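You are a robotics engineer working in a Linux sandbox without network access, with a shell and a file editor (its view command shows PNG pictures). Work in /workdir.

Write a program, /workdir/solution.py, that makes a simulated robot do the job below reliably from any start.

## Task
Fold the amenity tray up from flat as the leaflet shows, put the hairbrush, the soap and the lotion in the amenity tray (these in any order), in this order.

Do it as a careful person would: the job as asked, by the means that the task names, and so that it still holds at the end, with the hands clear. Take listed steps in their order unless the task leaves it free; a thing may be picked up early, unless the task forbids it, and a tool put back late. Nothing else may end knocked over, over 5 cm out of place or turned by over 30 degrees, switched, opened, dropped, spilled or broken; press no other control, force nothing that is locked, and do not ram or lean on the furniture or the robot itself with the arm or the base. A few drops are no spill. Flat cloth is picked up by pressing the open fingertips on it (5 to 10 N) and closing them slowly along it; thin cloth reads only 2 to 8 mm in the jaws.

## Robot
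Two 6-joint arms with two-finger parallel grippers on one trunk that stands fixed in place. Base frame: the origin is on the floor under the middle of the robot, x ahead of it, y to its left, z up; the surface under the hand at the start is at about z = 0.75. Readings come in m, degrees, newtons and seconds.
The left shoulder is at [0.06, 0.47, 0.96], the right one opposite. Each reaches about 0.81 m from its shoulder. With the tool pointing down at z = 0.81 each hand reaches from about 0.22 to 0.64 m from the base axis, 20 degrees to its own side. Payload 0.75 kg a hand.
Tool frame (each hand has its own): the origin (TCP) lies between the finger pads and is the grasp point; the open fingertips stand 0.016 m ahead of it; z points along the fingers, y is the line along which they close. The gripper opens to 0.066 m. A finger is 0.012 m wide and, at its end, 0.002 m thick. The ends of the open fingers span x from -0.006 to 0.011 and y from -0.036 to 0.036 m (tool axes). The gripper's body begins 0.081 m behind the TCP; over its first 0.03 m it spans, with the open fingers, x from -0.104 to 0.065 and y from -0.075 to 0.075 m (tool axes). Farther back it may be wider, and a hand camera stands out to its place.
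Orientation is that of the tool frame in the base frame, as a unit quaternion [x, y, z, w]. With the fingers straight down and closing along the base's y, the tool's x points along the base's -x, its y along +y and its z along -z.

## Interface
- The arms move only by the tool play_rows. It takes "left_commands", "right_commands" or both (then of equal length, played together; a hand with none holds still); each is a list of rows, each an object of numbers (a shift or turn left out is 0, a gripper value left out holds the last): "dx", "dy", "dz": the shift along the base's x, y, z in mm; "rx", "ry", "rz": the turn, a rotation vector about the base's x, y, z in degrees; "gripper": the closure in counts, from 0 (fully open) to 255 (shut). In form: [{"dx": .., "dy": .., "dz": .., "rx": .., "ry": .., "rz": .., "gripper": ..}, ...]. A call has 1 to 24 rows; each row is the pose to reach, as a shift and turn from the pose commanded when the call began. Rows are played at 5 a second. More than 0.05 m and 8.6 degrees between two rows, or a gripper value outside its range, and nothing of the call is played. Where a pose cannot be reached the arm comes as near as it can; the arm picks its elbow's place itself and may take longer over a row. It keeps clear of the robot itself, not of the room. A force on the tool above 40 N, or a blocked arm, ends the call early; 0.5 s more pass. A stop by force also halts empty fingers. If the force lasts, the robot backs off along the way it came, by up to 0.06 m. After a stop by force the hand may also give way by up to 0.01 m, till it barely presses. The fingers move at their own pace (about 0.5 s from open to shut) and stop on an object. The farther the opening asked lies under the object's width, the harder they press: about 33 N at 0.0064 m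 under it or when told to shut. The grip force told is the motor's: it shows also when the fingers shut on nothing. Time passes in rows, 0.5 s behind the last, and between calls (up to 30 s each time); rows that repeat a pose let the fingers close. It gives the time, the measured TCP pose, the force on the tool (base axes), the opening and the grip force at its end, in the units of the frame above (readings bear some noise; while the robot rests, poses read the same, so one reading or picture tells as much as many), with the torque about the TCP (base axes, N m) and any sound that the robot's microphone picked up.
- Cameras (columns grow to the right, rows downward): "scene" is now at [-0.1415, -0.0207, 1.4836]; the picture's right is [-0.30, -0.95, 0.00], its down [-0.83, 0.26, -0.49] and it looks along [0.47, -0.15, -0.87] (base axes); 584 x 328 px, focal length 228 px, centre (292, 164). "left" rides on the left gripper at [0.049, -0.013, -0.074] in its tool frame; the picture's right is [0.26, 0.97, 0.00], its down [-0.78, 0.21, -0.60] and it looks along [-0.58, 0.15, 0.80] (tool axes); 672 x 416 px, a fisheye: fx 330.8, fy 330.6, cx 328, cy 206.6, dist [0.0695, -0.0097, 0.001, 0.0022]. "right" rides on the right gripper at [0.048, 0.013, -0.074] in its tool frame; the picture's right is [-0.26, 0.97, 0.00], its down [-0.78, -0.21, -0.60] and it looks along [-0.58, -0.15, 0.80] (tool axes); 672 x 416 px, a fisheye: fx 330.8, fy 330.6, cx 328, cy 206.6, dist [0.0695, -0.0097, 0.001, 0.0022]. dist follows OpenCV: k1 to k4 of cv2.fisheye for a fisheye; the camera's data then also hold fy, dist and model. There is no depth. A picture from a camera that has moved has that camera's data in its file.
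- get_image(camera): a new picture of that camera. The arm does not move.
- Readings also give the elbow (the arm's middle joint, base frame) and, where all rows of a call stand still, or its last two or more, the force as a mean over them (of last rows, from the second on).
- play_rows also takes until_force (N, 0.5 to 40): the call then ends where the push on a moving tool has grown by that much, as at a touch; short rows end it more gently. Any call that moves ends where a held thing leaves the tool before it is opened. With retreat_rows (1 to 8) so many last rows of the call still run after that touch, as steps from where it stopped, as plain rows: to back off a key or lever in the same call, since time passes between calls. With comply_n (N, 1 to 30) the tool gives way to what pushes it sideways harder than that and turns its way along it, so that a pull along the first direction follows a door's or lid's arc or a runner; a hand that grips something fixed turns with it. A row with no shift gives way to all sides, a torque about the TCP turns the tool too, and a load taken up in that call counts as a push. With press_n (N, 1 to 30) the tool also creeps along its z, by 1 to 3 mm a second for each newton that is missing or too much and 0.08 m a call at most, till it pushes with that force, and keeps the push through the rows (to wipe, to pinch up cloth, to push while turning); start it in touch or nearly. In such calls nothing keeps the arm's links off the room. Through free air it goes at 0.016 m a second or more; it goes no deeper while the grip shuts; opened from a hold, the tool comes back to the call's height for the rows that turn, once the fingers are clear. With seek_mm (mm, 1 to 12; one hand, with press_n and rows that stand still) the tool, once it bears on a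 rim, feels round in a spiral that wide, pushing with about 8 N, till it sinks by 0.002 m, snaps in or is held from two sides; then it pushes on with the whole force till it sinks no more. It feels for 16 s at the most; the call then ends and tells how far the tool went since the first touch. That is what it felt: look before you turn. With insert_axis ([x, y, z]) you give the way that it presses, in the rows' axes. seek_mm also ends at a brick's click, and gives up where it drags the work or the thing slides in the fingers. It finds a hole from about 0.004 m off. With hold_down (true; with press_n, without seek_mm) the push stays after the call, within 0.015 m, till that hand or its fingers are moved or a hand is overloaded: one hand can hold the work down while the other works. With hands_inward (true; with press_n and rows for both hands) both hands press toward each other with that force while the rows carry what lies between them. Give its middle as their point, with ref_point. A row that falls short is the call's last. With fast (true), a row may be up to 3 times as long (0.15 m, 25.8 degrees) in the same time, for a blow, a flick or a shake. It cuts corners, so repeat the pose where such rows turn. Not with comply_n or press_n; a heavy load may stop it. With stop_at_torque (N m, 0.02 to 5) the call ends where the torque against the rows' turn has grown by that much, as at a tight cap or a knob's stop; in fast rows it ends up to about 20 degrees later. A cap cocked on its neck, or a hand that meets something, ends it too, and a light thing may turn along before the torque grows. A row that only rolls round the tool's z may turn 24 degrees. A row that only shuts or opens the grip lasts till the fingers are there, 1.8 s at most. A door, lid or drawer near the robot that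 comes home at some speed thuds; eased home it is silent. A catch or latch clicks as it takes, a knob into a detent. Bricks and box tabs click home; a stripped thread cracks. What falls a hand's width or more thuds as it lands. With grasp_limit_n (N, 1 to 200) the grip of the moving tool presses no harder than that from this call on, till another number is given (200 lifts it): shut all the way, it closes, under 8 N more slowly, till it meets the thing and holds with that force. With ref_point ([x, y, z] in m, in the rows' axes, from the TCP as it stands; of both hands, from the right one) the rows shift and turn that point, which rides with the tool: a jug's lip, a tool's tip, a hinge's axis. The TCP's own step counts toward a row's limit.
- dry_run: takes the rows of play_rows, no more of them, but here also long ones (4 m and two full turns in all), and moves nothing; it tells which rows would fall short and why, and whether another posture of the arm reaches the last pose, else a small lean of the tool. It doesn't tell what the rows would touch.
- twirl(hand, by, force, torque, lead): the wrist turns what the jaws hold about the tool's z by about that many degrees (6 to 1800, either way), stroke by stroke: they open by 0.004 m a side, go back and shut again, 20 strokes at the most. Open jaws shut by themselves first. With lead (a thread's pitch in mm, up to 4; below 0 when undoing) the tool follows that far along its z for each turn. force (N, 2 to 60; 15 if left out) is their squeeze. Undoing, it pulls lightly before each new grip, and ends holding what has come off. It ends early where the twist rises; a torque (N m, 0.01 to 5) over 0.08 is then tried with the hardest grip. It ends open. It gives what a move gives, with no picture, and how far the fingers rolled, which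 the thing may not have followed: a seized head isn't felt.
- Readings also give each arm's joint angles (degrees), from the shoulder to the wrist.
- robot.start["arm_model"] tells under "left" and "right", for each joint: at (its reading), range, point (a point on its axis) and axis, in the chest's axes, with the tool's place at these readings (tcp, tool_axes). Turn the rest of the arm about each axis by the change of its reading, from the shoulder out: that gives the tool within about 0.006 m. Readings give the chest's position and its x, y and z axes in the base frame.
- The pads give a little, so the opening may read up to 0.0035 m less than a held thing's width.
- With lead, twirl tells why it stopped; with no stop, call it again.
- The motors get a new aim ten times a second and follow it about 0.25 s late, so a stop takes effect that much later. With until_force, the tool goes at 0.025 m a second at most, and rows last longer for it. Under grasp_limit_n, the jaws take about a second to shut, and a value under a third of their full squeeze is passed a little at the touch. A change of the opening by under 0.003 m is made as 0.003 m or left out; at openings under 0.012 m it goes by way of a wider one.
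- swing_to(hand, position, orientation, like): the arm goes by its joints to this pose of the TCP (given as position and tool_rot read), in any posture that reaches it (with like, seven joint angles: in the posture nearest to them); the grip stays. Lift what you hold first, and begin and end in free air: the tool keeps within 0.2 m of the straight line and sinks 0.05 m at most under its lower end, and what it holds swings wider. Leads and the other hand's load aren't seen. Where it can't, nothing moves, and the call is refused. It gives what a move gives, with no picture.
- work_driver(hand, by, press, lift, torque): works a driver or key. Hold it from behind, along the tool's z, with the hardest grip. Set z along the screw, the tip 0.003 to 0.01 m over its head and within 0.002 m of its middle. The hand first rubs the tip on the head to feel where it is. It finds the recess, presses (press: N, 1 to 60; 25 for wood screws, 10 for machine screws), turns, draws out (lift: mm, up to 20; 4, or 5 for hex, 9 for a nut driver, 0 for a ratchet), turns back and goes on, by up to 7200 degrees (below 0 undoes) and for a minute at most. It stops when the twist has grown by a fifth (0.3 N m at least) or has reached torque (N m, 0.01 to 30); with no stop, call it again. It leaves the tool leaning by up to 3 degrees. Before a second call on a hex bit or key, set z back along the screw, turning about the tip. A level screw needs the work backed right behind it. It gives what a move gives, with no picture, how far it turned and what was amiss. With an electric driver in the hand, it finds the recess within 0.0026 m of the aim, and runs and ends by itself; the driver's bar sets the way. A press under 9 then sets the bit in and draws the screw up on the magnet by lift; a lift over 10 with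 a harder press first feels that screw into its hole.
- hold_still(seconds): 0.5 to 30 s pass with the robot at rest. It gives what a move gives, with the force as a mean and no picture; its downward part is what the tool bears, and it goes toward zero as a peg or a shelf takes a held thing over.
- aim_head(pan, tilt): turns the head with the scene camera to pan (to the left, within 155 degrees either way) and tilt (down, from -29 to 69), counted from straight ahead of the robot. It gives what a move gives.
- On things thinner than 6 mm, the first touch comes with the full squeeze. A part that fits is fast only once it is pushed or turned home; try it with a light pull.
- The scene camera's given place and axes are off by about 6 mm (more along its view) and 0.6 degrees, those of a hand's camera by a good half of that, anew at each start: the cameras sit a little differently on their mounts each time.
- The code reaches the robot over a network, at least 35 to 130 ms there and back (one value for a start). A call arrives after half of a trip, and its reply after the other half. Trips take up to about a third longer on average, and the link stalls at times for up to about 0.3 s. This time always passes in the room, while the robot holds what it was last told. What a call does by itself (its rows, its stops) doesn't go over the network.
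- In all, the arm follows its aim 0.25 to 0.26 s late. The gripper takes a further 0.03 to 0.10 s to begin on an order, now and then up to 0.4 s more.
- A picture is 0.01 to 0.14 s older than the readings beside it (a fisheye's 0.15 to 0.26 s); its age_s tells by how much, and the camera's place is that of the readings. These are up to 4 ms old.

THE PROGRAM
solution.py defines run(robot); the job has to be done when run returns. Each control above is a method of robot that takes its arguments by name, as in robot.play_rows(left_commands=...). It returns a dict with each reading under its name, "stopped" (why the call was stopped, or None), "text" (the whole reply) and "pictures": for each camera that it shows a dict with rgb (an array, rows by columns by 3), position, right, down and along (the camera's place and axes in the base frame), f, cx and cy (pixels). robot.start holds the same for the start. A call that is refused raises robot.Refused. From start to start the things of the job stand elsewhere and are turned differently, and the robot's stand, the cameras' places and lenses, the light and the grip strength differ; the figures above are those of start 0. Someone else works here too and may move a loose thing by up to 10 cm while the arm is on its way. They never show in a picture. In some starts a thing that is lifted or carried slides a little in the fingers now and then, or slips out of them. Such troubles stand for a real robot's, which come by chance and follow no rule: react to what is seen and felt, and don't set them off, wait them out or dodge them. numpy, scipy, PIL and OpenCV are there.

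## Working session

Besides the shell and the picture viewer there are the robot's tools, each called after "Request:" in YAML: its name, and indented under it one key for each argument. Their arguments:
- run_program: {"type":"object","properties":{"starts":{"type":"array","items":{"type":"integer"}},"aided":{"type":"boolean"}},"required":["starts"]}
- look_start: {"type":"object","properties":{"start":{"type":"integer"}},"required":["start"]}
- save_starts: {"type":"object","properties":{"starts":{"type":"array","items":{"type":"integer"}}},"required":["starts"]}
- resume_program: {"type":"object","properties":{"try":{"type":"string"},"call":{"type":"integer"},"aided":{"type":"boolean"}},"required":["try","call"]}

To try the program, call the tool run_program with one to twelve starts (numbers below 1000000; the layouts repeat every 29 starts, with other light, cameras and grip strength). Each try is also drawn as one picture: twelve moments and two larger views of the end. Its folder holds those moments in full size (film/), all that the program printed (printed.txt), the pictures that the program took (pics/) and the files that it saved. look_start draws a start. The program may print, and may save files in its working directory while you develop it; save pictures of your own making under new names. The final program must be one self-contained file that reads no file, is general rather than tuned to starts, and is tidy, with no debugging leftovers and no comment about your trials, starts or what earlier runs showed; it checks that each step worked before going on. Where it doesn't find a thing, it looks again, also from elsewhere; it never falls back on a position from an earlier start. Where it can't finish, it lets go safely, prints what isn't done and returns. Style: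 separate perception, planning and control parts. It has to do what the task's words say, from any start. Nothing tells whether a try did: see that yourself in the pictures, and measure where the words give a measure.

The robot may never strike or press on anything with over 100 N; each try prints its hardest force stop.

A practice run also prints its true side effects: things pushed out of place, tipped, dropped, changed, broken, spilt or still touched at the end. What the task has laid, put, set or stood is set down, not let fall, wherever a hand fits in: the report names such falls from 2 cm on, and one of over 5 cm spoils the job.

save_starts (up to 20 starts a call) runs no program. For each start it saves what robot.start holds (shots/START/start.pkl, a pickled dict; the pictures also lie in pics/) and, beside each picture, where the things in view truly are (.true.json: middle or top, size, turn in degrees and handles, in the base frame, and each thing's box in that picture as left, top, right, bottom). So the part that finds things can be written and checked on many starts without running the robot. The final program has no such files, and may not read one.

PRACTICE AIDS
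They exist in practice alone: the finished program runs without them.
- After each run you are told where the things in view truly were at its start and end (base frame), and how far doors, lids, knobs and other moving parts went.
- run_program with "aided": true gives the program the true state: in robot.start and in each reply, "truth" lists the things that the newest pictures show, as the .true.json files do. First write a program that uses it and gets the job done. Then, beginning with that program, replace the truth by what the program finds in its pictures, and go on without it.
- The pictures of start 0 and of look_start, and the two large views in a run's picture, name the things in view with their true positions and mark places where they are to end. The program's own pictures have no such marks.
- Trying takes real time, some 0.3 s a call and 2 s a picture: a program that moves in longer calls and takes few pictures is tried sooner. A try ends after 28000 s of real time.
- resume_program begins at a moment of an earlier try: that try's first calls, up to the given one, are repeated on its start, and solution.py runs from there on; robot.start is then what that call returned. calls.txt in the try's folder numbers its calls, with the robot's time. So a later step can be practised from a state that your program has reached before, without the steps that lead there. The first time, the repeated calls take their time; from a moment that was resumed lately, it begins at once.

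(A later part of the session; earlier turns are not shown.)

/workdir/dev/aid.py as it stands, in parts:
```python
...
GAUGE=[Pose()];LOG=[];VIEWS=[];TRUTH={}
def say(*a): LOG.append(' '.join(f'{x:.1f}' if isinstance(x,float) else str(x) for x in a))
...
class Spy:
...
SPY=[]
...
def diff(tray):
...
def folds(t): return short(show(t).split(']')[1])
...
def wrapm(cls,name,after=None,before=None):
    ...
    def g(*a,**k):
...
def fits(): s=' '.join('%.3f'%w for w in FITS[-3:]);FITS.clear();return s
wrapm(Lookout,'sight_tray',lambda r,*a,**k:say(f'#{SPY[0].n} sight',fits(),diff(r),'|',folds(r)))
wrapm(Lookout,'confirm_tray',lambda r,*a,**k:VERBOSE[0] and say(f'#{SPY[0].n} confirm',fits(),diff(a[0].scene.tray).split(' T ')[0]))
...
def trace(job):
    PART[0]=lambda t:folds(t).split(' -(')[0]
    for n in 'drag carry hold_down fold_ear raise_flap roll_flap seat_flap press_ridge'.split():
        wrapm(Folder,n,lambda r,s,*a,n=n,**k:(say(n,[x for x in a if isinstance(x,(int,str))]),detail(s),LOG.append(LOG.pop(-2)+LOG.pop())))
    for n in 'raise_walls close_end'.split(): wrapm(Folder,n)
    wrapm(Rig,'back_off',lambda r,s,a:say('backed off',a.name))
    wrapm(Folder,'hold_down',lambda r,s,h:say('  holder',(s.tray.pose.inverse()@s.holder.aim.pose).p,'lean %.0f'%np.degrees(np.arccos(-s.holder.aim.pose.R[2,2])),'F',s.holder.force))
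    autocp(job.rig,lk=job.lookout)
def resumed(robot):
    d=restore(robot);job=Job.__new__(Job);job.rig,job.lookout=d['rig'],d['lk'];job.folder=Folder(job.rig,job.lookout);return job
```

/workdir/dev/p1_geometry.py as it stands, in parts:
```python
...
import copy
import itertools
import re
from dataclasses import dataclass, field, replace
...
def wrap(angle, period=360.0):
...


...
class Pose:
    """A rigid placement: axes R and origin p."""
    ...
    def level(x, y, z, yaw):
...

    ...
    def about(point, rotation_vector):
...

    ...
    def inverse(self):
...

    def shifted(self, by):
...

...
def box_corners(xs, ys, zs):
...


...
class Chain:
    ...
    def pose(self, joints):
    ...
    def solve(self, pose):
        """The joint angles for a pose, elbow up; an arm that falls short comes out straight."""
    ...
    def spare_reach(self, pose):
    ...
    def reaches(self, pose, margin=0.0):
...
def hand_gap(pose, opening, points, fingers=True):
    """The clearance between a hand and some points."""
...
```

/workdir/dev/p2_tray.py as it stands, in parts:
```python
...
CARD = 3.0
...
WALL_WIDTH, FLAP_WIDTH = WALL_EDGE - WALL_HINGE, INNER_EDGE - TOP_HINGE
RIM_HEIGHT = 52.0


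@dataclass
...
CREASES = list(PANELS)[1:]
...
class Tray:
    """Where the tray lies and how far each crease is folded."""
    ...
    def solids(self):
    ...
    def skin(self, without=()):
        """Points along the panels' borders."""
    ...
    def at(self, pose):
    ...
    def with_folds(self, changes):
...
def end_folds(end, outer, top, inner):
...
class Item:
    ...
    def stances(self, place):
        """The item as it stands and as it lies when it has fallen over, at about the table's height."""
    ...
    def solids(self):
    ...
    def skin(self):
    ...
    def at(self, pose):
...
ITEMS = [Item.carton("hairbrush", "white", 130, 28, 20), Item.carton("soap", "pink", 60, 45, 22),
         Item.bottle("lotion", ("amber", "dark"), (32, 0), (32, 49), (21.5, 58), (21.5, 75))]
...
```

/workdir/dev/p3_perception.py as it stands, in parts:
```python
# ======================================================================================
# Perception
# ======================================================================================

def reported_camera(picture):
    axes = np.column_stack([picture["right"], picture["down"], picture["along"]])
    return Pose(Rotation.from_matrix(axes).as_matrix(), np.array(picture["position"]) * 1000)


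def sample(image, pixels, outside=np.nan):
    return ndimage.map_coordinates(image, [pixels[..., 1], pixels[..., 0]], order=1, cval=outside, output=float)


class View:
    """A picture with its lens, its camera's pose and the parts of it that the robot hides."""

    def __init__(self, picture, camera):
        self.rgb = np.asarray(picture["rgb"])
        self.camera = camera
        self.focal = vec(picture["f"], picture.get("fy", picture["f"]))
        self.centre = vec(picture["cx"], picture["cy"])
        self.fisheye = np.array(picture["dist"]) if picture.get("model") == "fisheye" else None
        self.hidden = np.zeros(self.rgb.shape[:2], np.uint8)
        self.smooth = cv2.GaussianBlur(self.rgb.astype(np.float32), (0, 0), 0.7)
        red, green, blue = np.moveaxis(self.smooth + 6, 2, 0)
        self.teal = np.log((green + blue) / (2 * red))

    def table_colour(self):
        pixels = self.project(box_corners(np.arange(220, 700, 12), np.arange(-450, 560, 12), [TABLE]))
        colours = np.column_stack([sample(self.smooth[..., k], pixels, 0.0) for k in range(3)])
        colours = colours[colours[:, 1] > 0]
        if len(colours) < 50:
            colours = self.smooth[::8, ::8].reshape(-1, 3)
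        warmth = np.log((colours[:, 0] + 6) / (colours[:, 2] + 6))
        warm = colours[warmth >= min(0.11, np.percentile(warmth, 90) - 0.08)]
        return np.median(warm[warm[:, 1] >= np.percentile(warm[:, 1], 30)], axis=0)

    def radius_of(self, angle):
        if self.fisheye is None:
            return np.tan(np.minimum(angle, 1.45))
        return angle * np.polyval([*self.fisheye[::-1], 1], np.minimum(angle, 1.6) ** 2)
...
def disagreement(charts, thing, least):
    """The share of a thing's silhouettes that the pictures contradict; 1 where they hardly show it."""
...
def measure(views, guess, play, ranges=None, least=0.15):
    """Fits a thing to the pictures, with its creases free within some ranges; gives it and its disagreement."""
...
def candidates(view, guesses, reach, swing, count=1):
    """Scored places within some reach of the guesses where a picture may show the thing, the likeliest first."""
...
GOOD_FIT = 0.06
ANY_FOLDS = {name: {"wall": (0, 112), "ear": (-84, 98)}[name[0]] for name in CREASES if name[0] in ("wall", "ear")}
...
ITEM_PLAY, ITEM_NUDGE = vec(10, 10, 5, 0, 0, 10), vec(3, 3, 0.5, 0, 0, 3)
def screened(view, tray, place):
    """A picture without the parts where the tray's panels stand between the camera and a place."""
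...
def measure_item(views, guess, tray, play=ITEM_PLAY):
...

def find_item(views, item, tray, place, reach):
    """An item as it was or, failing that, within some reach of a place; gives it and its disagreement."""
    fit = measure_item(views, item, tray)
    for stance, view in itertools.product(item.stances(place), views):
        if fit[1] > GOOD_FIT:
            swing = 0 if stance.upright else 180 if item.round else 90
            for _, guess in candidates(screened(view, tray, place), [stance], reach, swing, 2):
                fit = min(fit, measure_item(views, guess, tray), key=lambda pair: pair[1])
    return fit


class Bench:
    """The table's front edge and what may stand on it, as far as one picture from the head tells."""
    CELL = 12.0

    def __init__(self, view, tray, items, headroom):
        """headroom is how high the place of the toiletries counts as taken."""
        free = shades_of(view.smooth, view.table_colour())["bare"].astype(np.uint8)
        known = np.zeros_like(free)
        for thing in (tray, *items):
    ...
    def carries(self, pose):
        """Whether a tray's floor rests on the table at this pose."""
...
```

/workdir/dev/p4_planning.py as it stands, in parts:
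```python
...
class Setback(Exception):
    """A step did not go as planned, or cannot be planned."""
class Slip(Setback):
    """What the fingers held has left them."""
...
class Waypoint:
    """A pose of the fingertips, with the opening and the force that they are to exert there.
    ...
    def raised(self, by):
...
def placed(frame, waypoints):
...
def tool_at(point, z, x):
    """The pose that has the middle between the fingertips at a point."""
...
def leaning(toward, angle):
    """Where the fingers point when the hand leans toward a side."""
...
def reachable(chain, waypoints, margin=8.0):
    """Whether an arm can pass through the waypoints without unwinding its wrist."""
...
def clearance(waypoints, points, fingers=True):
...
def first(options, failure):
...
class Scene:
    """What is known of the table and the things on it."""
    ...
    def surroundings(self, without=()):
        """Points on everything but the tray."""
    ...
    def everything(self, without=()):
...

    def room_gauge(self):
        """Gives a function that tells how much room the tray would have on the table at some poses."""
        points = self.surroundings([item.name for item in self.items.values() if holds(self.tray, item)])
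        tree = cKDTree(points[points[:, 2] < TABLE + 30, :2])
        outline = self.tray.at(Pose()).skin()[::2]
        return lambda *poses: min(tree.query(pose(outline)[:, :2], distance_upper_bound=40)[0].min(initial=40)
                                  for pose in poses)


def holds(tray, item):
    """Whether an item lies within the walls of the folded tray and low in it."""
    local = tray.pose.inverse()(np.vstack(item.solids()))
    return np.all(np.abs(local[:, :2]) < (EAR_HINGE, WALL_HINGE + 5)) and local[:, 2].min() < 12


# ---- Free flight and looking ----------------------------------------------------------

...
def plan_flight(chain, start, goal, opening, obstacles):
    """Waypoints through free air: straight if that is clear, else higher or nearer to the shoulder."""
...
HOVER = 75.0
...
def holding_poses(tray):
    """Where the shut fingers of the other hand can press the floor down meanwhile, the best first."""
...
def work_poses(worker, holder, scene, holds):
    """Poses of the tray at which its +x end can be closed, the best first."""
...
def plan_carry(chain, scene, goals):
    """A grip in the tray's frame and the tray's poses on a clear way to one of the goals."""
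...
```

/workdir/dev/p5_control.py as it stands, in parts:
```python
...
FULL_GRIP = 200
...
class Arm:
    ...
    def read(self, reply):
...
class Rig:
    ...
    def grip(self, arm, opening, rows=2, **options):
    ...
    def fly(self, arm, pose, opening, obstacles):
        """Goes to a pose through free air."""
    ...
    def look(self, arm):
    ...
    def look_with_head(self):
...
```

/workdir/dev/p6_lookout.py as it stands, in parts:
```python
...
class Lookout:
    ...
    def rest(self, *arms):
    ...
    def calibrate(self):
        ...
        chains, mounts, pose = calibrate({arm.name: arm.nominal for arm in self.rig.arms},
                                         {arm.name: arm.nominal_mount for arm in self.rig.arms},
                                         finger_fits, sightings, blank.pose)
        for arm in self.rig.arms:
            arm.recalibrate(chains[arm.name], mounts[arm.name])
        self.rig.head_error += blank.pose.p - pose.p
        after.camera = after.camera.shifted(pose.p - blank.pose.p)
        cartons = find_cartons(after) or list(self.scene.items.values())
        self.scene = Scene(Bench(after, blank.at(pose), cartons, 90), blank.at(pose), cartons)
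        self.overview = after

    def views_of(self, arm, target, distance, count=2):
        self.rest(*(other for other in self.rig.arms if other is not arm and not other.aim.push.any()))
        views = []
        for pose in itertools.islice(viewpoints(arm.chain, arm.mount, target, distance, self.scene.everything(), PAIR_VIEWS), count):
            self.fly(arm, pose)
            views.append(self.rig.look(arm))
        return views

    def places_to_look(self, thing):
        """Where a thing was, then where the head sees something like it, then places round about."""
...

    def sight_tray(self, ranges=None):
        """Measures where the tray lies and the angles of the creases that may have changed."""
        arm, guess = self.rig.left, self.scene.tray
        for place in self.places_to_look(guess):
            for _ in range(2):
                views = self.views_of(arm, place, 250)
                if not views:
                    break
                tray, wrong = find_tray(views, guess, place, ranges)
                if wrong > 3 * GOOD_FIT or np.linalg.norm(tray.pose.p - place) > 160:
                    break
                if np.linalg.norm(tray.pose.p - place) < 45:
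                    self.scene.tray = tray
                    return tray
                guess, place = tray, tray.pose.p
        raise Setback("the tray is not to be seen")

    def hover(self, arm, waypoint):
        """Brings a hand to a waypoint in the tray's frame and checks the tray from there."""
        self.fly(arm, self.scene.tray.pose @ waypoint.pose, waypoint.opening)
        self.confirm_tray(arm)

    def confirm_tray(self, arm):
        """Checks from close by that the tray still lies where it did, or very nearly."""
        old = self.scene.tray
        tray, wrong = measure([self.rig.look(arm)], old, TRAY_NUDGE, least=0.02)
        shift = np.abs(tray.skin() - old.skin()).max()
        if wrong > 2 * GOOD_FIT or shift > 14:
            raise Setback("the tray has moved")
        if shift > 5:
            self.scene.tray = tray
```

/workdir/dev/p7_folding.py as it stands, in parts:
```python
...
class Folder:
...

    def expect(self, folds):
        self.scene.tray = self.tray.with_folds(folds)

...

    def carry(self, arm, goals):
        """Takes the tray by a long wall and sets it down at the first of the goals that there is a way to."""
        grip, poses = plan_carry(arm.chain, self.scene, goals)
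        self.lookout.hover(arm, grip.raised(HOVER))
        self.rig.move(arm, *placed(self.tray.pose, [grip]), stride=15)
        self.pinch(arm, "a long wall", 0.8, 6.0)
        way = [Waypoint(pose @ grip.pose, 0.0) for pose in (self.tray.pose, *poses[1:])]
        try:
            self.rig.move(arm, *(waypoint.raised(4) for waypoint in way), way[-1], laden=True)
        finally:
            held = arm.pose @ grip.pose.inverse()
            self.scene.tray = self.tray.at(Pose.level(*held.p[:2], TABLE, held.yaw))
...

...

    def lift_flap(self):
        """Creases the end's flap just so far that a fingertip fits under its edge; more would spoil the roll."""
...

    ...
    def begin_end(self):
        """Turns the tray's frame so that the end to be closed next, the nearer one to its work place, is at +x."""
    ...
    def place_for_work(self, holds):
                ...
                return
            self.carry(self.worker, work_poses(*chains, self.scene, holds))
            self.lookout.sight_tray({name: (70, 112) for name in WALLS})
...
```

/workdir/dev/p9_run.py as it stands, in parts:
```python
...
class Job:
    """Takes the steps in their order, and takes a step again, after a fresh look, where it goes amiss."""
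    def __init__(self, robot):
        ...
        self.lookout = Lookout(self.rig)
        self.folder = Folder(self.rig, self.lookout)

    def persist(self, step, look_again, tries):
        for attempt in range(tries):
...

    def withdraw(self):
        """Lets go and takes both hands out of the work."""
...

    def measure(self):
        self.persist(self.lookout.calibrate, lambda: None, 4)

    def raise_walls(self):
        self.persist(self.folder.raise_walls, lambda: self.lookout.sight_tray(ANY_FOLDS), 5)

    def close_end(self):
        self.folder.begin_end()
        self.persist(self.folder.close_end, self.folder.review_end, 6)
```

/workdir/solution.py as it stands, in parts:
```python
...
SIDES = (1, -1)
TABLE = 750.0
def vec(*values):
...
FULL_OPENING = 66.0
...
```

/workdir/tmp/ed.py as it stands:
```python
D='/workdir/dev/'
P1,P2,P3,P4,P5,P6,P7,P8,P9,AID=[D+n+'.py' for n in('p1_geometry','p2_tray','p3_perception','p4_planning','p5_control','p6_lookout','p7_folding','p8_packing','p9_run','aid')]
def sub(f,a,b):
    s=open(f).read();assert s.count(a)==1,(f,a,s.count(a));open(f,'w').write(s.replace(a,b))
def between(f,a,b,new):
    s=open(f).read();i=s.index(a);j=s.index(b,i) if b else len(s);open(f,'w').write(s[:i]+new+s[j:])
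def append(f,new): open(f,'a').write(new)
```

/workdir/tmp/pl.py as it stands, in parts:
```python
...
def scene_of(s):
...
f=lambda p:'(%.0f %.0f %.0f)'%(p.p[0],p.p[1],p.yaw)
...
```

View /workdir/tmp/m.png

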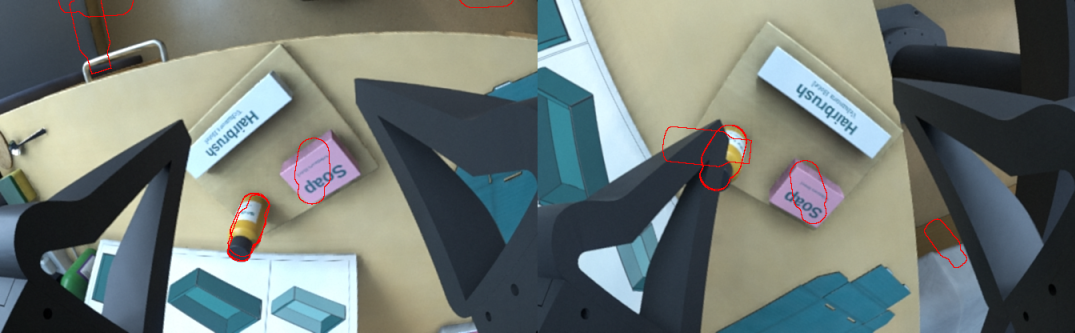

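```bash
cd /workdir; cat > tmp/e.py <<'E'
exec(open('/workdir/tmp/ed.py').read())
between(P3,"def find_item(","class Bench",'''def find_item(views, item, place, tray, bench):
    """An item as it was or, failing that, somewhere near a place on the table; gives it and its disagreement."""
    fit = measure_item(views, item, tray)
    for stance, view in itertools.product(item.stances(place), views):
        if fit[1] > 2 * GOOD_FIT:
            swing = 0 if stance.upright else 180 if item.round else 90
            for _, guess in candidates(screened(view, tray, place), [stance], 130, swing, 2):
                if guess.pose.p[0] > bench.front - 15:
                    fit = min(fit, measure_item(views, guess, tray), key=lambda pair: pair[1])
    return fit


''')
sub(P2,"RIM_HEIGHT = 52.0\n","RIM_HEIGHT = 52.0\nINSIDE = vec(90.0, 57.5)\n")
between(P4,"def holds(tray, item):","# ---- Free flight",'''def holds(tray, item):
    """Whether an item lies within the walls of the folded tray and low in it."""
    local = tray.pose.inverse()(np.vstack(item.solids()))
    return np.all(np.abs(local[:, :2]) < INSIDE + 5) and local[:, 2].min() < 12


''')
sub(P4,'''    def room_gauge(self):''','''    def packed(self):
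        return [name for name, item in self.items.items() if holds(self.tray, item)]

    def room_gauge(self):''')
sub(P4,"self.surroundings([item.name for item in self.items.values() if holds(self.tray, item)])","self.surroundings(self.packed())")
append(P4,'''

# ---- Packing -----------------------------------------------------------------------------

SLOTS = {"hairbrush": vec(0, 30), "soap": vec(44, -18), "lotion": vec(-46, -22)}
FLOOR_GRID = box_corners(np.arange(-72, 73, 8), np.arange(-42, 43, 4), [0])[:, :2]
CRUISE = 96.0


@dataclass
class Move:
    """How an item is taken, and how it is put down; the latter, and the item as it then lies, in the tray's frame."""
    item: Item
    take: Waypoint
    put: Waypoint
    stowed: Item


def grasps(chain, item, obstacles, margin):
    """Poses of the hand in the item's footing, each with a waypoint at which the arm can take the item like that."""
    frame, (_, width, _) = item.footing()
    obstacles = obstacles[obstacles[:, 2] > frame.p[2] + 5]
    found = []
    for lean, flip in itertools.product((0, 12, 24, 35), SIDES):
        grasp = tool_at(Z * (42 if item.upright else 8), leaning(X, lean), flip * X)
        takes = [Waypoint(frame @ Pose.level(0, 0, 0, yaw) @ grasp, min(FULL_OPENING, width + spare))
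                 for spare in (24, 13) for yaw in range(0, 360, 30 if item.upright else 180)]
        for take in sorted(takes, key=lambda take: abs(chain.solve(take.pose)[5]) - 20 * take.opening):
            keys = [take.raised(height) for height in (CRUISE, 40, 0)]
            if reachable(chain, keys, 2 * margin) and clearance(keys, obstacles) > margin:
                found.append((grasp, take))
                break
    return found


def moves_to(slot, item, takes, tray, others, margin):
    """The moves that put an item at a slot of the tray, clear of its walls and of the other items in it.

    Beside a wall the hand tilts away from it, so that the item comes down on an edge and settles when it is let go.
    """
    frame, (length, width, _) = item.footing()
    beside = np.vstack([np.zeros((0, 3)), *(other.skin() for other in others)])
    obstacles, taken, moves = np.vstack([tray.skin(), beside]), cKDTree(beside[:, :2]), []
    for yaw in range(0, 360, 30 if item.upright else 180):
        footing = Pose.level(*slot, CARD, yaw)
        stowed = item.at(footing @ frame.inverse() @ item.pose)
        outline = stowed.skin()[:, :2]
        if min((INSIDE - np.abs(outline)).min(), taken.query(outline)[0].min() - 2) < margin:
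            break
        for (grasp, take), tilt in itertools.product(takes, [0] if item.upright else (0, 9, -9, 18, -18)):
            put = Waypoint(footing @ Pose.about(-Y * np.sign(tilt) * width / 2, X * tilt) @ grasp, width + 6)
            gap = clearance([put, put.raised(25)], obstacles) - CARD / 2
            if gap > margin - 1:
                moves.append((2 * min(gap, 8) - abs(tilt) / 4 - 20 * (1 + put.pose.R[2, 2]), Move(item, take, put, stowed)))
    return [move for _, move in sorted(moves, key=lambda pair: -pair[0])]


class PackingPlan:
    """The ways in which the items that are still outside can go into the tray, in the four mirror images of one layout."""

    def __init__(self, chain, scene, order, margin):
        self.chain, self.scene, self.margin = chain, scene, margin
        self.surroundings = scene.surroundings(list(scene.items))
        takes = {name: grasps(chain, scene.items[name], scene.everything(order[:count + 1]), margin)
                 for count, name in enumerate(order)}
        self.layouts = [self.layout(takes, mirror) for mirror in itertools.product(SIDES, SIDES)] if all(takes.values()) else []

    def layout(self, takes, mirror):
        """For each item in turn, the moves to the free slot that is nearest to its own."""
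        frame, tray, stages = self.scene.tray.pose.inverse(), self.scene.tray.at(Pose()), []
        others = [item.at(frame @ item.pose) for name, item in self.scene.items.items() if name not in takes]
        for name, its_takes in takes.items():
            own = SLOTS[name] * mirror
            slots = [own, *sorted(FLOOR_GRID, key=lambda slot: np.linalg.norm((slot - own) * (1, 2)))]
            options = (moves_to(slot, self.scene.items[name], its_takes, tray, others, self.margin) for slot in slots)
            stages.append(next(filter(None, options), []))
            others += [move.stowed for move in stages[-1][:1]]
        return stages

    def fits(self, frame, move, spare):
        if self.chain.spare_reach(frame @ move.put.pose) < spare:
            return False
        keys = placed(frame, [move.put.raised(CRUISE), move.put])
        return reachable(self.chain, keys, spare) and clearance(keys, self.surroundings) > 8 + spare / 2

    def first_move(self, frame, spare):
        """The first move of a layout that the arm can reach in full with the tray at some pose; None if there is none."""
        for stages in self.layouts:
            if all(any(self.fits(frame, move, spare) for move in moves) for moves in stages):
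                return next(move for move in stages[0] if self.fits(frame, move, spare))
        return None

    def tray_poses(self):
        """Poses of the tray at which it can be packed, those near the arm's shoulder and near its present place first."""
        start, room = self.scene.tray.pose, self.scene.room_gauge()
        grid = box_corners(np.arange(340, 541, 20), np.arange(-60, 241, 20), start.yaw + np.arange(-90, 90, 15))
        frames = sorted((Pose.level(x, y, TABLE, yaw) for x, y, yaw in grid),
                        key=lambda frame: (2 * max(540, np.linalg.norm((frame.p - self.chain.shoulder.p)[:2]))
                                           + np.linalg.norm(frame.p - start.p) + abs(wrap(frame.yaw - start.yaw)) / 2))
        return (frame for frame in frames if self.scene.bench.carries(frame.shifted(-X * 15)) and room(frame) > 2 * self.margin
                and self.first_move(frame, 2 * self.margin + 4))


def plan_packing(packer, carrier, scene):
    """The next item's move or, where the tray has to be brought nearer first, the plan for that; the other is None."""
    outside = [item.name for item in ITEMS if item.name not in scene.packed()]
    for margin, count in itertools.product((6.0, 4.0, 2.5), range(len(outside))):
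        plan = PackingPlan(packer, scene, outside[count:] + outside[:count], margin)
        if move := plan.first_move(scene.tray.pose, margin):
            return move, None
        with contextlib.suppress(Setback):
            return None, plan_carry(carrier, scene, itertools.islice(plan.tray_poses(), 25) if plan.layouts else [])
    raise Setback("there is no way to get the " + " and the ".join(outside) + " into the tray")


def plan_transfer(chain, start, goal, load, obstacles, final_lift):
    """A way for a laden hand to above a goal that keeps as low as the things below allow, in case the load slips."""
    tree = cKDTree(obstacles)

    def clear(pose):
        return min(hand_gap(pose, goal.opening, obstacles), tree.query(pose(load))[0].min()) > 14 and chain.reaches(pose)

    def sinking(pose):
        return max(itertools.takewhile(lambda depth: clear(pose.shifted(-Z * depth)), np.arange(0, CRUISE - 15, 8)), default=0)

    end = goal.raised(CRUISE).pose
    begin = start.shifted(Z * (end.p[2] - start.p[2]))
    poses = [begin, *(waypoint.pose for waypoint in plan_flight(chain, begin, end, goal.opening, obstacles))]
    depths = ndimage.minimum_filter1d([*map(sinking, poses[:-1]), CRUISE - final_lift], 3)
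    return [Waypoint(pose.shifted(-Z * depth), 0.0) for pose, depth in zip(poses, depths)]
''')
# lookout
between(P6,"        self.scene = Scene(Bench(after","    def views_of",'''        self.scene = Scene(Bench(after, blank.at(pose), cartons, 90), blank.at(pose), cartons)

    def find_lotion(self):
        """Only a hand's camera tells the lotion from the table; once it is found, the space over the board is known."""
        lotion = next(item for item in ITEMS if item.round)
        self.sight_item(lotion.stances(np.mean([item.pose.p for item in self.scene.items.values()], axis=0))[0])
        self.rest(*self.rig.arms)
        self.scene.bench = Bench(self.rig.look_with_head(), self.scene.tray, list(self.scene.items.values()), 0)

''')
between(P6,"    def sight_tray(","    def hover",'''    def sight(self, arm, guess, distance, find):
        """Looks for a thing till a pair of views that are aimed at it shows it."""
        for place in self.places_to_look(guess):
            for _ in range(2):
                views = self.views_of(arm, place, distance)
                if not views:
                    break
                thing, wrong = find(views, guess, place)
                if wrong > 3 * GOOD_FIT or np.linalg.norm(thing.pose.p - place) > 190:
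                    break
                if np.linalg.norm(thing.pose.p - place) < 45:
                    return thing
                guess, place = thing, thing.pose.p
        raise Setback(f"the {guess.name} is not to be seen")

    def sight_tray(self, ranges=None, arm=None):
        """Measures where the tray lies and the angles of the creases that may have changed."""
        self.scene.tray = self.sight(arm or self.rig.left, self.scene.tray, 250, functools.partial(find_tray, ranges=ranges))

    def sight_item(self, guess):
        find = functools.partial(find_item, tray=self.scene.tray, bench=self.scene.bench)
        self.scene.items[guess.name] = self.sight(self.rig.right, guess, 210, find)

''')
sub(P1,"import itertools\n","import functools\nimport itertools\n")
sub(P6,'''        if shift > 5:
            self.scene.tray = tray
''','''        if shift > 5:
            self.scene.tray = tray

    def confirm_item(self, arm, old):
        """Checks from close by that an item still lies where it did, or very nearly; gives it as it lies."""
        item, wrong = measure_item([self.rig.look(arm)], old, self.scene.tray, ITEM_NUDGE)
        if wrong > 3 * GOOD_FIT or np.abs(item.skin() - old.skin()).max() > 9:
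            raise Setback(f"the {old.name} has moved")
        return item
''')
# folding: shared base
between(P7,"\n# ====","    def expect(self",'''
# ======================================================================================
# Handling the tray
# ======================================================================================

WALLS = [("wall", side) for side in SIDES]
STANDING = 85.5


class Handler:
    """What folding and packing have in common."""

    def __init__(self, rig, lookout):
        self.rig, self.lookout = rig, lookout

    @property
    def scene(self):
        return self.lookout.scene

    @property
    def tray(self):
        return self.lookout.scene.tray

    def pinch(self, arm, what, thinnest, thickest, limit=FULL_GRIP):
        self.rig.grip(arm, 0.0, rows=4 if limit == FULL_GRIP else 8, grasp_limit_n=limit)
        if not thinnest < arm.opening < thickest:
            raise Setback(f"the fingers did not close on {what}")

    def carry(self, grip, poses):
        """Takes the tray by a long wall with the left hand, leads it through some poses and sets it down."""
        arm = self.rig.left
        self.lookout.hover(arm, grip.raised(HOVER))
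        self.rig.move(arm, *placed(self.tray.pose, [grip]), stride=15)
        self.pinch(arm, "a long wall", 0.8, 6.0)
        way = [Waypoint(pose @ grip.pose, 0.0) for pose in (self.tray.pose, *poses[1:])]
        try:
            self.rig.move(arm, *(waypoint.raised(4) for waypoint in way), way[-1], laden=True)
        finally:
            held = arm.pose @ grip.pose.inverse()
            self.scene.shift_tray(Pose.level(*held.p[:2], TABLE, held.yaw))
        self.rig.grip(arm, grip.opening)
        self.rig.move(arm, arm.aim.raised(HOVER))


class Folder(Handler):
    """Folds the tray with the left hand, while the right one holds it down where that is needed."""

    def __init__(self, rig, lookout):
        super().__init__(rig, lookout)
        self.worker, self.holder = rig.left, rig.right

''')
between(P7,"    def carry(self, arm, goals):","    def lift_flap","")
sub(P7,"self.carry(self.worker, work_poses(*chains, self.scene, holds))","self.carry(*plan_carry(self.worker.chain, self.scene, work_poses(*chains, self.scene, holds)))")
sub(P4,'''    def room_gauge(self):''','''    def shift_tray(self, pose):
        """Moves the tray with what lies in it."""
        for name in self.packed():
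            self.items[name] = self.items[name].at(pose @ self.tray.pose.inverse() @ self.items[name].pose)
        self.tray = self.tray.at(pose)

    def room_gauge(self):''')
open(P8,'w').write('''

GENTLE_GRIP = 10.0


class Packer(Handler):
    """Puts the toiletries into the folded tray with the right hand."""

    def __init__(self, rig, lookout):
        super().__init__(rig, lookout)
        self.arm = rig.right

    def take_stock(self):
        """Measures the tray and the items with the packing hand's own camera; gives the names of those outside."""
        before = self.tray
        self.lookout.sight_tray(arm=self.arm if self.arm.chain.spare_reach(Pose(p=before.pose.p)) > -190 else None)
        after, self.scene.tray = self.tray, before
        self.scene.shift_tray(after.pose)
        for item in list(self.scene.items.values()):
            self.lookout.sight_item(item)
        return [name for name in self.scene.items if name not in self.scene.packed()]

    def advance(self):
        """Puts the next item in, or brings the tray within reach for that."""
        move, carrying = plan_packing(self.arm.chain, self.rig.left.chain, self.scene)
        if carrying:
            self.lookout.rest(self.arm)
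            return self.carry(*carrying)
        self.lookout.rest(self.rig.left)
        item, take = self.pick_up(move.item, move.take)
        try:
            self.transfer(item, take, *placed(self.tray.pose, [move.put]), RIM_HEIGHT + 10)
            self.lookout.confirm_tray(self.arm)
            self.set_down(*placed(self.tray.pose, [move.put]))
            self.scene.items[item.name] = move.stowed.at(self.tray.pose @ move.stowed.pose)
        except Slip:
            self.scene.items[item.name] = item.stances(self.arm.pose.p)[0]
            raise
        except Setback:
            self.transfer(item, take, take, 20.0)
            self.set_down(take)
            raise

    def pick_up(self, item, take):
        """Checks the item from just above it and grips it gently; gives it and the hand's waypoint as they then are."""
        frame, (_, width, height) = item.footing()
        above = take.raised(frame.p[2] + height + 28 - take.pose.p[2])
        self.lookout.fly(self.arm, above.raised(30).pose, take.opening)
        self.rig.move(self.arm, above)
        seen = self.lookout.confirm_item(self.arm, item)
        take, = placed(seen.pose @ item.pose.inverse(), [take])
        self.rig.move(self.arm, take.raised(above.pose.p[2] - take.pose.p[2]), take, stride=10)
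        self.pinch(self.arm, f"the {item.name}", width - 5, width + 3, GENTLE_GRIP)
        return seen, take

    def transfer(self, item, take, goal, lift):
        load = take.pose.inverse()(item.skin())
        way = plan_transfer(self.arm.chain, self.arm.aim.pose, goal, load, self.scene.everything([item.name]), lift)
        self.rig.move(self.arm, way[0], stride=10, laden=True)
        self.rig.move(self.arm, *way[1:], laden=True)
        if self.arm.opening < item.footing()[1][1] - 12:
            raise Slip(0)

    def set_down(self, put):
        self.rig.move(self.arm, Waypoint(put.pose.shifted(Z * 14), 0.0), stride=10, laden=True)
        self.rig.move(self.arm, Waypoint(put.pose, 0.0, -Z), stride=4, laden=True)
        self.rig.grip(self.arm, put.opening, rows=3)
        self.rig.move(self.arm, put.raised(CRUISE), stride=12, grasp_limit_n=FULL_GRIP)
''')
sub(P9,'''        self.folder = Folder(self.rig, self.lookout)
''','''        self.folder, self.packer = Folder(self.rig, self.lookout), Packer(self.rig, self.lookout)
''')
sub(P9,'''    def persist(self, step, look_again, tries):''','''    def persist(self, step, tries, look_again=lambda: None):''')
between(P9,"    def measure(self):",None,'''    def measure(self):
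        self.persist(self.lookout.calibrate, 4)
        self.persist(self.lookout.find_lotion, 3)

    def raise_walls(self):
        self.persist(self.folder.raise_walls, 5, lambda: self.lookout.sight_tray(ANY_FOLDS))

    def close_end(self):
        self.folder.begin_end()
        self.persist(self.folder.close_end, 6, self.folder.review_end)

    def pack(self):
        for _ in range(16):
            outside = self.persist(self.packer.take_stock, 3)
            if not outside:
                return
            try:
                self.packer.advance()
            except Setback:
                self.withdraw()
        raise Setback("still outside: " + ", ".join(outside))

    def finish(self):
        """Takes both hands clear of the work."""
        self.withdraw()
        for arm in self.rig.arms if self.lookout.scene else ():
            with contextlib.suppress(Setback):
                self.persist(functools.partial(self.lookout.rest, arm), 2)


def run(robot):
    job = Job(robot)
    steps = [("find the tray and the toiletries", job.measure), ("fold the long walls up", job.raise_walls),
             ("close one end", job.close_end), ("close the other end", job.close_end),
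             ("put the toiletries in the tray", job.pack)]
    try:
        while steps:
            steps[0][1]()
            del steps[0]
    except Setback as setback:
        print(f"Not done: {'; '.join(name for name, _ in steps)} ({setback}).")
    finally:
        job.finish()
''')
sub(AID,"wrapm(Lookout,'sight_tray',lambda r,*a,**k:say(f'#{SPY[0].n} sight',fits(),diff(r),'|',folds(r)))",'''wrapm(Lookout,'sight_tray',lambda r,lk,*a,**k:say(f'#{SPY[0].n} sight',fits(),diff(lk.scene.tray),'|',folds(lk.scene.tray)))
def true_item(name):
    t=TRUTH.get(name);return t and (GAUGE[0]@Pose.level(*(np.array(t['centre'])*1000),t['yaw']),t.get('tilt',0))
def idiff(it,tray=None):
    t=true_item(it.name)
    if not t: return 'no truth'
    loc=f' in tray {tray.pose.inverse()(t[0].p)} {(t[0].yaw-tray.pose.yaw+90)%180-90:.0f}' if tray and holds(tray,it) else f' at {t[0].p}'
    return f'err {it.pose.p-t[0].p} {0 if it.round else (it.footing()[0].yaw-t[0].yaw+90)%180-90:.1f}'+loc+(f' tilt {t[1]}' if t[1] else '')
wrapm(Lookout,'sight_item',lambda r,lk,g:say(f'#{SPY[0].n} item',g.name,fits(),idiff(lk.scene.items[g.name],lk.scene.tray)))
wrapm(Lookout,'confirm_item',lambda r,lk,arm,old:say(f'#{SPY[0].n} confirm',r.name,fits(),idiff(r)))
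def inhand(s,name):
    t=true_item(name);return f'w {s.arm.opening:.1f} G {s.rig.reply["right_grasp_force"]:.0f} F {s.arm.force} e {s.arm.pose.p-s.arm.aim.pose.p}'+(f' rel {s.arm.pose.inverse()(t[0].p)} tilt {t[1]}' if t else '')
def _pp(r,packer,carrier,scene):
    m,c=r
    if m: say('plan',m.item.name,'slot',m.stowed.pose.p[:2],'take z',m.take.pose.R[:,2]*10,'put z',m.put.pose.R[:,2]*10,'spare %.0f'%packer.spare_reach(scene.tray.pose@m.put.pose))
    else: say('plan carry to',c[1][-1].p[:2],c[1][-1].yaw)
wrapm(globals(),'plan_packing',_pp)
def packtrace():
    wrapm(Packer,'pick_up',lambda r,s,it,t:say(f'#{SPY[0].n} picked',inhand(s,it.name)))
    wrapm(Packer,'transfer',lambda r,s,it,*a:(NAME.__setitem__(0,it.name),say(f'#{SPY[0].n} carried',inhand(s,it.name))))
    wrapm(Packer,'set_down',lambda r,s,p:say(f'#{SPY[0].n} put',NAME[0],inhand(s,NAME[0]).split(' rel')[0]))
    for n in 'advance take_stock'.split(): wrapm(Packer,n)
NAME=['']''')
sub(AID,"for n in 'drag carry hold_down","packtrace();wrapm(Handler,'carry',lambda r,s,*a:say(f'#{SPY[0].n} carried tray'))\n    for n in 'drag hold_down")
sub(AID,"job.folder=Folder(job.rig,job.lookout);return job","job.folder=Folder(job.rig,job.lookout);job.packer=Packer(job.rig,job.lookout);return job")
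E
python3 tmp/e.py; cat > tmp/pp.py <<'E'
__name__='x';exec(open('/workdir/tmp/pl.py').read())
FOLDED={k:90. for k in CREASES}
for s in map(int,sys.argv[1:]):
    L,R,sc=scene_of(s);t0=time.time();LOG.clear()
    try:
        sc.tray=sc.tray.with_folds({('wall',k):89 for k in SIDES}).with_folds({**end_folds(-1,90,90,90),('ear',-1,1):90,('ear',-1,-1):90})
        sc.tray=Tray(next(work_poses(L.chain,R.chain,sc,holding_poses(sc.tray))),FOLDED);txt=f'{s} x0 {sc.bench.front:.0f} {f(sc.tray.pose)} brush {f(sc.items["hairbrush"].pose)}'
        for k in range(6):
            if len(sc.packed())==3: break
            m,c=plan_packing(R.chain,L.chain,sc)
            if c: sc.shift_tray(c[1][-1]);txt+=f' > {f(sc.tray.pose)}';continue
            put,=placed(sc.tray.pose,[m.put]);w=plan_transfer(R.chain,m.take.pose,put,m.take.pose.inverse()(m.item.skin()),sc.everything([m.item.name]),62)
            lean=lambda p:np.degrees(np.arccos(-p.R[2,2]))
            txt+=f' |{m.item.name[0]} {m.stowed.pose.p[0]:.0f},{m.stowed.pose.p[1]:.0f} l{lean(m.take.pose):.0f}/{lean(put.pose):.0f} g{clearance([put],np.vstack([sc.tray.skin(),*[sc.items[n].skin() for n in sc.packed()]]))-1.5:.0f} h{max(x.pose.p[2] for x in w)-put.pose.p[2]:.0f} t{max(lean(x.pose) for x in w):.0f}'+('' if all(R.chain.reaches(x.pose) for x in w) else ' UNREACH')
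            sc.items[m.item.name]=m.stowed.at(sc.tray.pose@m.stowed.pose)
    except Setback as e: txt+=' FAIL '+str(e)
    print(txt,'%.0fs'%(time.time()-t0),flush=True)
E
(timeout 550 python3 tmp/pp.py 0 1 2 3 9 13 > tmp/a.txt 2>&1 &  timeout 550 python3 tmp/pp.py 14 18 20 21 25 22 > tmp/b.txt 2>&1; wait); tail -n 12 tmp/a.txt tmp/b.txt
```

```text
==> tmp/a.txt <==
  File "<string>", line 2397, in g
  File "<string>", line 1561, in plan_packing
x.Setback: there is no way to get the hairbrush and the soap and the lotion into the tray

During handling of the above exception, another exception occurred:

Traceback (most recent call last):
  File "/workdir/tmp/pp.py", line 10, in <module>
    m,c=plan_packing(R.chain,L.chain,sc)
        ~~~~~~~~~~~~^^^^^^^^^^^^^^^^^^^^
  File "<string>", line 2398, in g
IndexError: list index out of range

==> tmp/b.txt <==
  File "<string>", line 2397, in g
  File "<string>", line 1561, in plan_packing
x.Setback: there is no way to get the hairbrush and the soap and the lotion into the tray

During handling of the above exception, another exception occurred:

Traceback (most recent call last):
  File "/workdir/tmp/pp.py", line 10, in <module>
    m,c=plan_packing(R.chain,L.chain,sc)
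        ~~~~~~~~~~~~^^^^^^^^^^^^^^^^^^^^
  File "<string>", line 2398, in g
IndexError: list index out of range
```

```bash
cd /workdir; echo "SPY.append(type('S',(),{'n':0}))" >> tmp/env.py; cat > tmp/t7.py <<'E'
__name__='x';exec(open('/workdir/tmp/pl.py').read())
L,R,sc=scene_of(0);sc.tray=Tray(Pose.level(400,120,750,80),{k:90. for k in CREASES})
order=[i.name for i in ITEMS]
for c,n in enumerate(order): print(n,sc.items[n].footing()[1],len(grasps(R.chain,sc.items[n],sc.everything(order[:c+1]),6)))
t0=time.time();P=PackingPlan(R.chain,sc,order,6);print(time.time()-t0,[[(len(m),m and m[0].stowed.pose.p[:2]) for m in l] for l in P.layouts])
E
python3 tmp/t7.py
```

```text
hairbrush [130.  28.  20.] 8
soap [60. 45. 22.] 8
lotion [32.  31.5 75. ] 8
12.660682916641235 [[(8, array([ 0., 30.])), (0, []), (88, array([-46., -22.]))], [(8, array([  0., -30.])), (0, []), (88, array([-46.,  22.]))], [(8, array([ 0., 30.])), (0, []), (88, array([ 46., -22.]))], [(8, array([  0., -30.])), (0, []), (88, array([46., 22.]))]]
```

```bash
cd /workdir; cat > tmp/t7.py <<'E'
exec(open('/workdir/tmp/env.py').read())
tray=Tray(Pose(),{k:90. for k in CREASES});B,S,Lo=ITEMS
def gaps(item,slot,yaw,others,lean=0):
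    w=item.size[1];out=[]
    for tilt in (0,9,-9,18,-18,24,-24):
        put=Waypoint(Pose.level(*slot,CARD,yaw)@Pose.about(-Y*np.sign(tilt)*w/2,X*tilt)@tool_at(Z*8,leaning(X,lean),X),w+6)
        out.append('%d:%.0f/%.0f'%(tilt,clearance([put,put.raised(25)],tray.skin())-1.5,min(99,clearance([put],np.vstack([o.skin() for o in others]))) if others else 99))
    return ' '.join(out)
for y in (26,30,33): print('brush',y,gaps(B,(0,y),0,[]))
for bx,by in ((0,30),(-17,31)):
  b=B.at(Pose(p=(bx,by,13)))
  for slot in ((44,-18),(52,-14),(52,-18),(52,-22),(52,-10)): print((bx,by),slot,gaps(S,slot,0,[b]),'| l24',gaps(S,slot,0,[b],24))
  for slot in ((40,-22),(46,-22)): print('  90',slot,gaps(S,slot,90,[b]))
E
python3 tmp/t7.py
```

```text
brush 26 0:-3/99 9:5/99 -9:-3/99 18:14/99 -18:-3/99 24:17/99 -24:-5/99
brush 30 0:-3/99 9:1/99 -9:-2/99 18:10/99 -18:-4/99 24:15/99 -24:-2/99
brush 33 0:-3/99 9:-2/99 -9:-4/99 18:7/99 -18:-2/99 24:12/99 -24:1/99
(0, 30) (44, -18) 0:-3/1 9:-3/7 -9:6/-2 18:-3/12 -18:10/-2 24:-5/14 -24:3/-3 | l24 0:-7/-0 9:-5/5 -9:0/-3 18:-5/10 -18:-2/-3 24:-5/12 -24:-6/-3
(0, 30) (52, -14) 0:-1/-3 9:-3/3 -9:9/-2 18:-1/8 -18:7/-2 24:-4/11 -24:1/-4 | l24 0:-3/-3 9:-7/2 -9:-2/-2 18:-3/6 -18:-5/-2 24:-5/9 -24:-6/-4
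(0, 30) (52, -18) 0:-3/1 9:-3/7 -9:6/-2 18:-3/12 -18:10/-2 24:-5/14 -24:3/-3 | l24 0:-6/-1 9:-5/5 -9:-2/-3 18:-5/10 -18:-5/-3 24:-5/13 -24:-6/-3
(0, 30) (52, -22) 0:-3/5 9:-2/11 -9:2/1 18:-4/16 -18:11/-3 24:-1/18 -24:6/-2 | l24 0:-6/3 9:-4/9 -9:-2/-1 18:-4/13 -18:-5/-4 24:-1/15 -24:-5/-3
(0, 30) (52, -10) 0:3/-1 9:-4/-1 -9:11/-2 18:-5/4 -18:3/-3 24:-1/9 -24:-3/-2 | l24 0:1/-2 9:-6/-2 -9:-2/-2 18:-5/3 -18:-5/-3 24:-3/6 -24:-5/-4
  90 (40, -22) 0:5/30 9:-3/30 -9:13/29 18:-7/30 -18:10/27 24:-6/30 -24:8/26
  90 (46, -22) 0:-1/30 9:-3/30 -9:10/29 18:-7/30 -18:10/27 24:-5/31 -24:8/25
(-17, 31) (44, -18) 0:-3/2 9:-3/8 -9:6/-2 18:-3/13 -18:10/-1 24:-5/15 -24:3/-4 | l24 0:-7/2 9:-5/7 -9:0/-2 18:-5/12 -18:-2/-1 24:-5/14 -24:-6/-4
(-17, 31) (52, -14) 0:-1/-2 9:-3/4 -9:9/-1 18:-1/9 -18:7/-3 24:-4/11 -24:1/-3 | l24 0:-3/0 9:-7/5 -9:-2/-0 18:-3/9 -18:-5/-0 24:-5/12 -24:-6/0
(-17, 31) (52, -18) 0:-3/2 9:-3/8 -9:6/-2 18:-3/13 -18:10/-1 24:-5/15 -24:3/-4 | l24 0:-6/3 9:-5/9 -9:-2/0 18:-5/13 -18:-5/0 24:-5/15 -24:-6/0
(-17, 31) (52, -22) 0:-3/6 9:-2/12 -9:2/2 18:-4/17 -18:11/-2 24:-1/19 -24:6/-2 | l24 0:-6/7 9:-4/13 -9:-2/3 18:-4/17 -18:-5/1 24:-1/19 -24:-5/1
(-17, 31) (52, -10) 0:3/-1 9:-4/0 -9:11/-3 18:-5/5 -18:3/-3 24:-1/10 -24:-3/-2 | l24 0:1/-0 9:-6/1 -9:-2/0 18:-5/6 -18:-5/-0 24:-3/11 -24:-5/0
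  90 (40, -22) 0:5/31 9:-3/31 -9:13/30 18:-7/32 -18:10/28 24:-6/33 -24:8/26
  90 (46, -22) 0:-1/31 9:-3/32 -9:10/30 18:-7/32 -18:10/28 24:-5/33 -24:8/26
```

```bash
cd /workdir; cat > tmp/e.py <<'E'
exec(open('/workdir/tmp/ed.py').read())
sub(P4,'SLOTS = {"hairbrush": vec(0, 30), "soap": vec(44, -18), "lotion": vec(-46, -22)}','SLOTS = {"soap": vec(46, -17), "hairbrush": vec(-10, 29), "lotion": vec(-42, -20)}')
sub(P4,"outside = [item.name for item in ITEMS if item.name not in scene.packed()]","outside = [name for name in SLOTS if name not in scene.packed()]")
sub(P4,"    for yaw in range(0, 360, 30 if item.upright else 180):\n        footing","    for yaw in range(0, 360, 30 if item.upright else 90):\n        footing")
sub(P4,"- 2) < margin:\n            break","- 2) < margin:\n            continue")
sub(P4,"frame, (length, width, _) = item.footing()","frame, (_, width, _) = item.footing()")
sub(P4,"            stages.append(next(filter(None, options), []))\n            others += [move.stowed for move in stages[-1][:1]]","            stages.append(next(filter(None, options), []))\n            others += [move.stowed for move in stages[-1][:1]]")
E
python3 tmp/e.py; (timeout 550 python3 tmp/pp.py 0 1 2 3 9 13 > tmp/a.txt 2>&1 &  timeout 550 python3 tmp/pp.py 14 18 20 21 25 22 > tmp/b.txt 2>&1; wait); tail -qn 12 tmp/a.txt tmp/b.txt
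```

```text
0 x0 292 (395 125 72) brush (452 -265 112) > (380 -40 88) |s 46,-17 l0/9 g10 h96 t9 |h -8,34 l0/18 g6 h200 t18 |l -42,-20 l0/0 g13 h64 t0 120s
1 x0 277 (395 125 72) brush (391 -389 -4) > (360 -20 88) |s 46,-17 l0/9 g10 h64 t9 |h -8,34 l0/18 g6 h96 t18 |l -42,-20 l0/0 g13 h126 t0 151s
2 x0 217 (375 115 72) brush (379 -281 90) FAIL there is no way to get the soap and the hairbrush and the lotion into the tray 7s
3 x0 283 (395 125 72) brush (370 -226 -114) > (360 -20 88) |s 46,-17 l0/9 g10 h96 t9 |h -8,34 l0/18 g6 h72 t18 |l -42,-20 l0/0 g13 h126 t0 129s
9 x0 342 (425 125 72) brush (460 -149 171) > (420 20 88) |s 46,-17 l12/22 g16 h64 t22 |h -8,34 l12/22 g4 h72 t22 |l -42,-20 l12/12 g21 h64 t12 99s
14 x0 381 (455 125 80) brush (519 -159 98) > (460 40 80) |s 46,-17 l24/30 g8 h96 t30 |h -10,29 l24/30 g5 h96 t30 |l -42,-20 l12/12 g15 h64 t12 105s
18 x0 347 (435 125 72) brush (500 -133 98) > (460 40 -2) |s 46,-17 l12/22 g3 h96 t22 |h -8,34 l12/22 g4 h96 t22 |l -42,-20 l12/12 g9 h64 t12 124s
20 x0 367 (445 125 80) brush (496 -263 0) > (440 -20 95) |s 46,-17 l12/15 g7 h64 t15 |h -8,34 l12/22 g4 h96 t22 |l -42,-20 l12/12 g17 h96 t12 108s
21 x0 330 (415 135 72) brush (401 -139 -56) FAIL there is no way to get the soap and the hairbrush and the lotion into the tray 60s
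25 x0 318 (405 125 72) brush (422 -109 -119) FAIL there is no way to get the soap and the hairbrush and the lotion into the tray 5s
22 x0 216 (375 115 72) brush (303 -313 -116) FAIL there is no way to get the soap and the hairbrush and the lotion into the tray 7s
```

```bash
cd /workdir; cat > tmp/t7.py <<'E'
__name__='x';exec(open('/workdir/tmp/pl.py').read())
order=list(SLOTS)
for s in (2,21,22,25):
  L,R,sc=scene_of(s);sc.tray=Tray(Pose.level(400,120,750,80),{k:90. for k in CREASES})
  print(s,[(n,sc.items[n].pose.p[:2],[len(grasps(R.chain,sc.items[n],sc.everything(order[:c+1]),m)) for m in (6,2.5)]) for c,n in enumerate(order)])
import cProfile,pstats
L,R,sc=scene_of(2);sc.tray=Tray(Pose.level(375,115,750,72),{k:90. for k in CREASES})
pr=cProfile.Profile();pr.enable();P=PackingPlan(R.chain,sc,order,6);pr.disable();pstats.Stats(pr).sort_stats('cumtime').print_stats(9)
print([[(len(m),m and m[0].stowed.pose.p[:2]) for m in l] for l in P.layouts]);print([f(p) for p in itertools.islice(P.tray_poses(),3)])
E
python3 tmp/t7.py | grep -v "^$" | cut -c1-220
```

```text
2 [('soap', array([ 296., -321.]), [8, 8]), ('hairbrush', array([ 379., -281.]), [0, 0]), ('lotion', array([ 296., -231.]), [8, 8])]
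21 [('soap', array([447., -59.]), [4, 6]), ('hairbrush', array([ 401., -139.]), [8, 8]), ('lotion', array([ 498., -133.]), [8, 8])]
22 [('soap', array([ 395., -314.]), [0, 0]), ('hairbrush', array([ 303., -313.]), [8, 8]), ('lotion', array([ 355., -394.]), [8, 8])]
25 [('soap', array([ 514., -115.]), [0, 0]), ('hairbrush', array([ 422., -109.]), [8, 8]), ('lotion', array([ 470., -193.]), [8, 8])]
         38956 function calls (38806 primitive calls) in 0.194 seconds
   Ordered by: cumulative time
   List reduced from 135 to 9 due to restriction <9>
   ncalls  tottime  percall  cumtime  percall filename:lineno(function)
        1    0.000    0.000    0.194    0.194 <string>:1509(__init__)
        3    0.003    0.001    0.190    0.063 <string>:1467(grasps)
      556    0.028    0.000    0.079    0.000 <string>:175(solve)
       50    0.000    0.000    0.078    0.002 <string>:1044(clearance)
  456/306    0.001    0.000    0.078    0.000 {built-in method builtins.min}
      200    0.000    0.000    0.078    0.000 <string>:1045(<genexpr>)
      150    0.022    0.000    0.078    0.001 <string>:275(hand_gap)
       50    0.001    0.000    0.052    0.001 <string>:1037(reachable)
       96    0.000    0.000    0.036    0.000 {built-in method builtins.sorted}
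[]
[]
```

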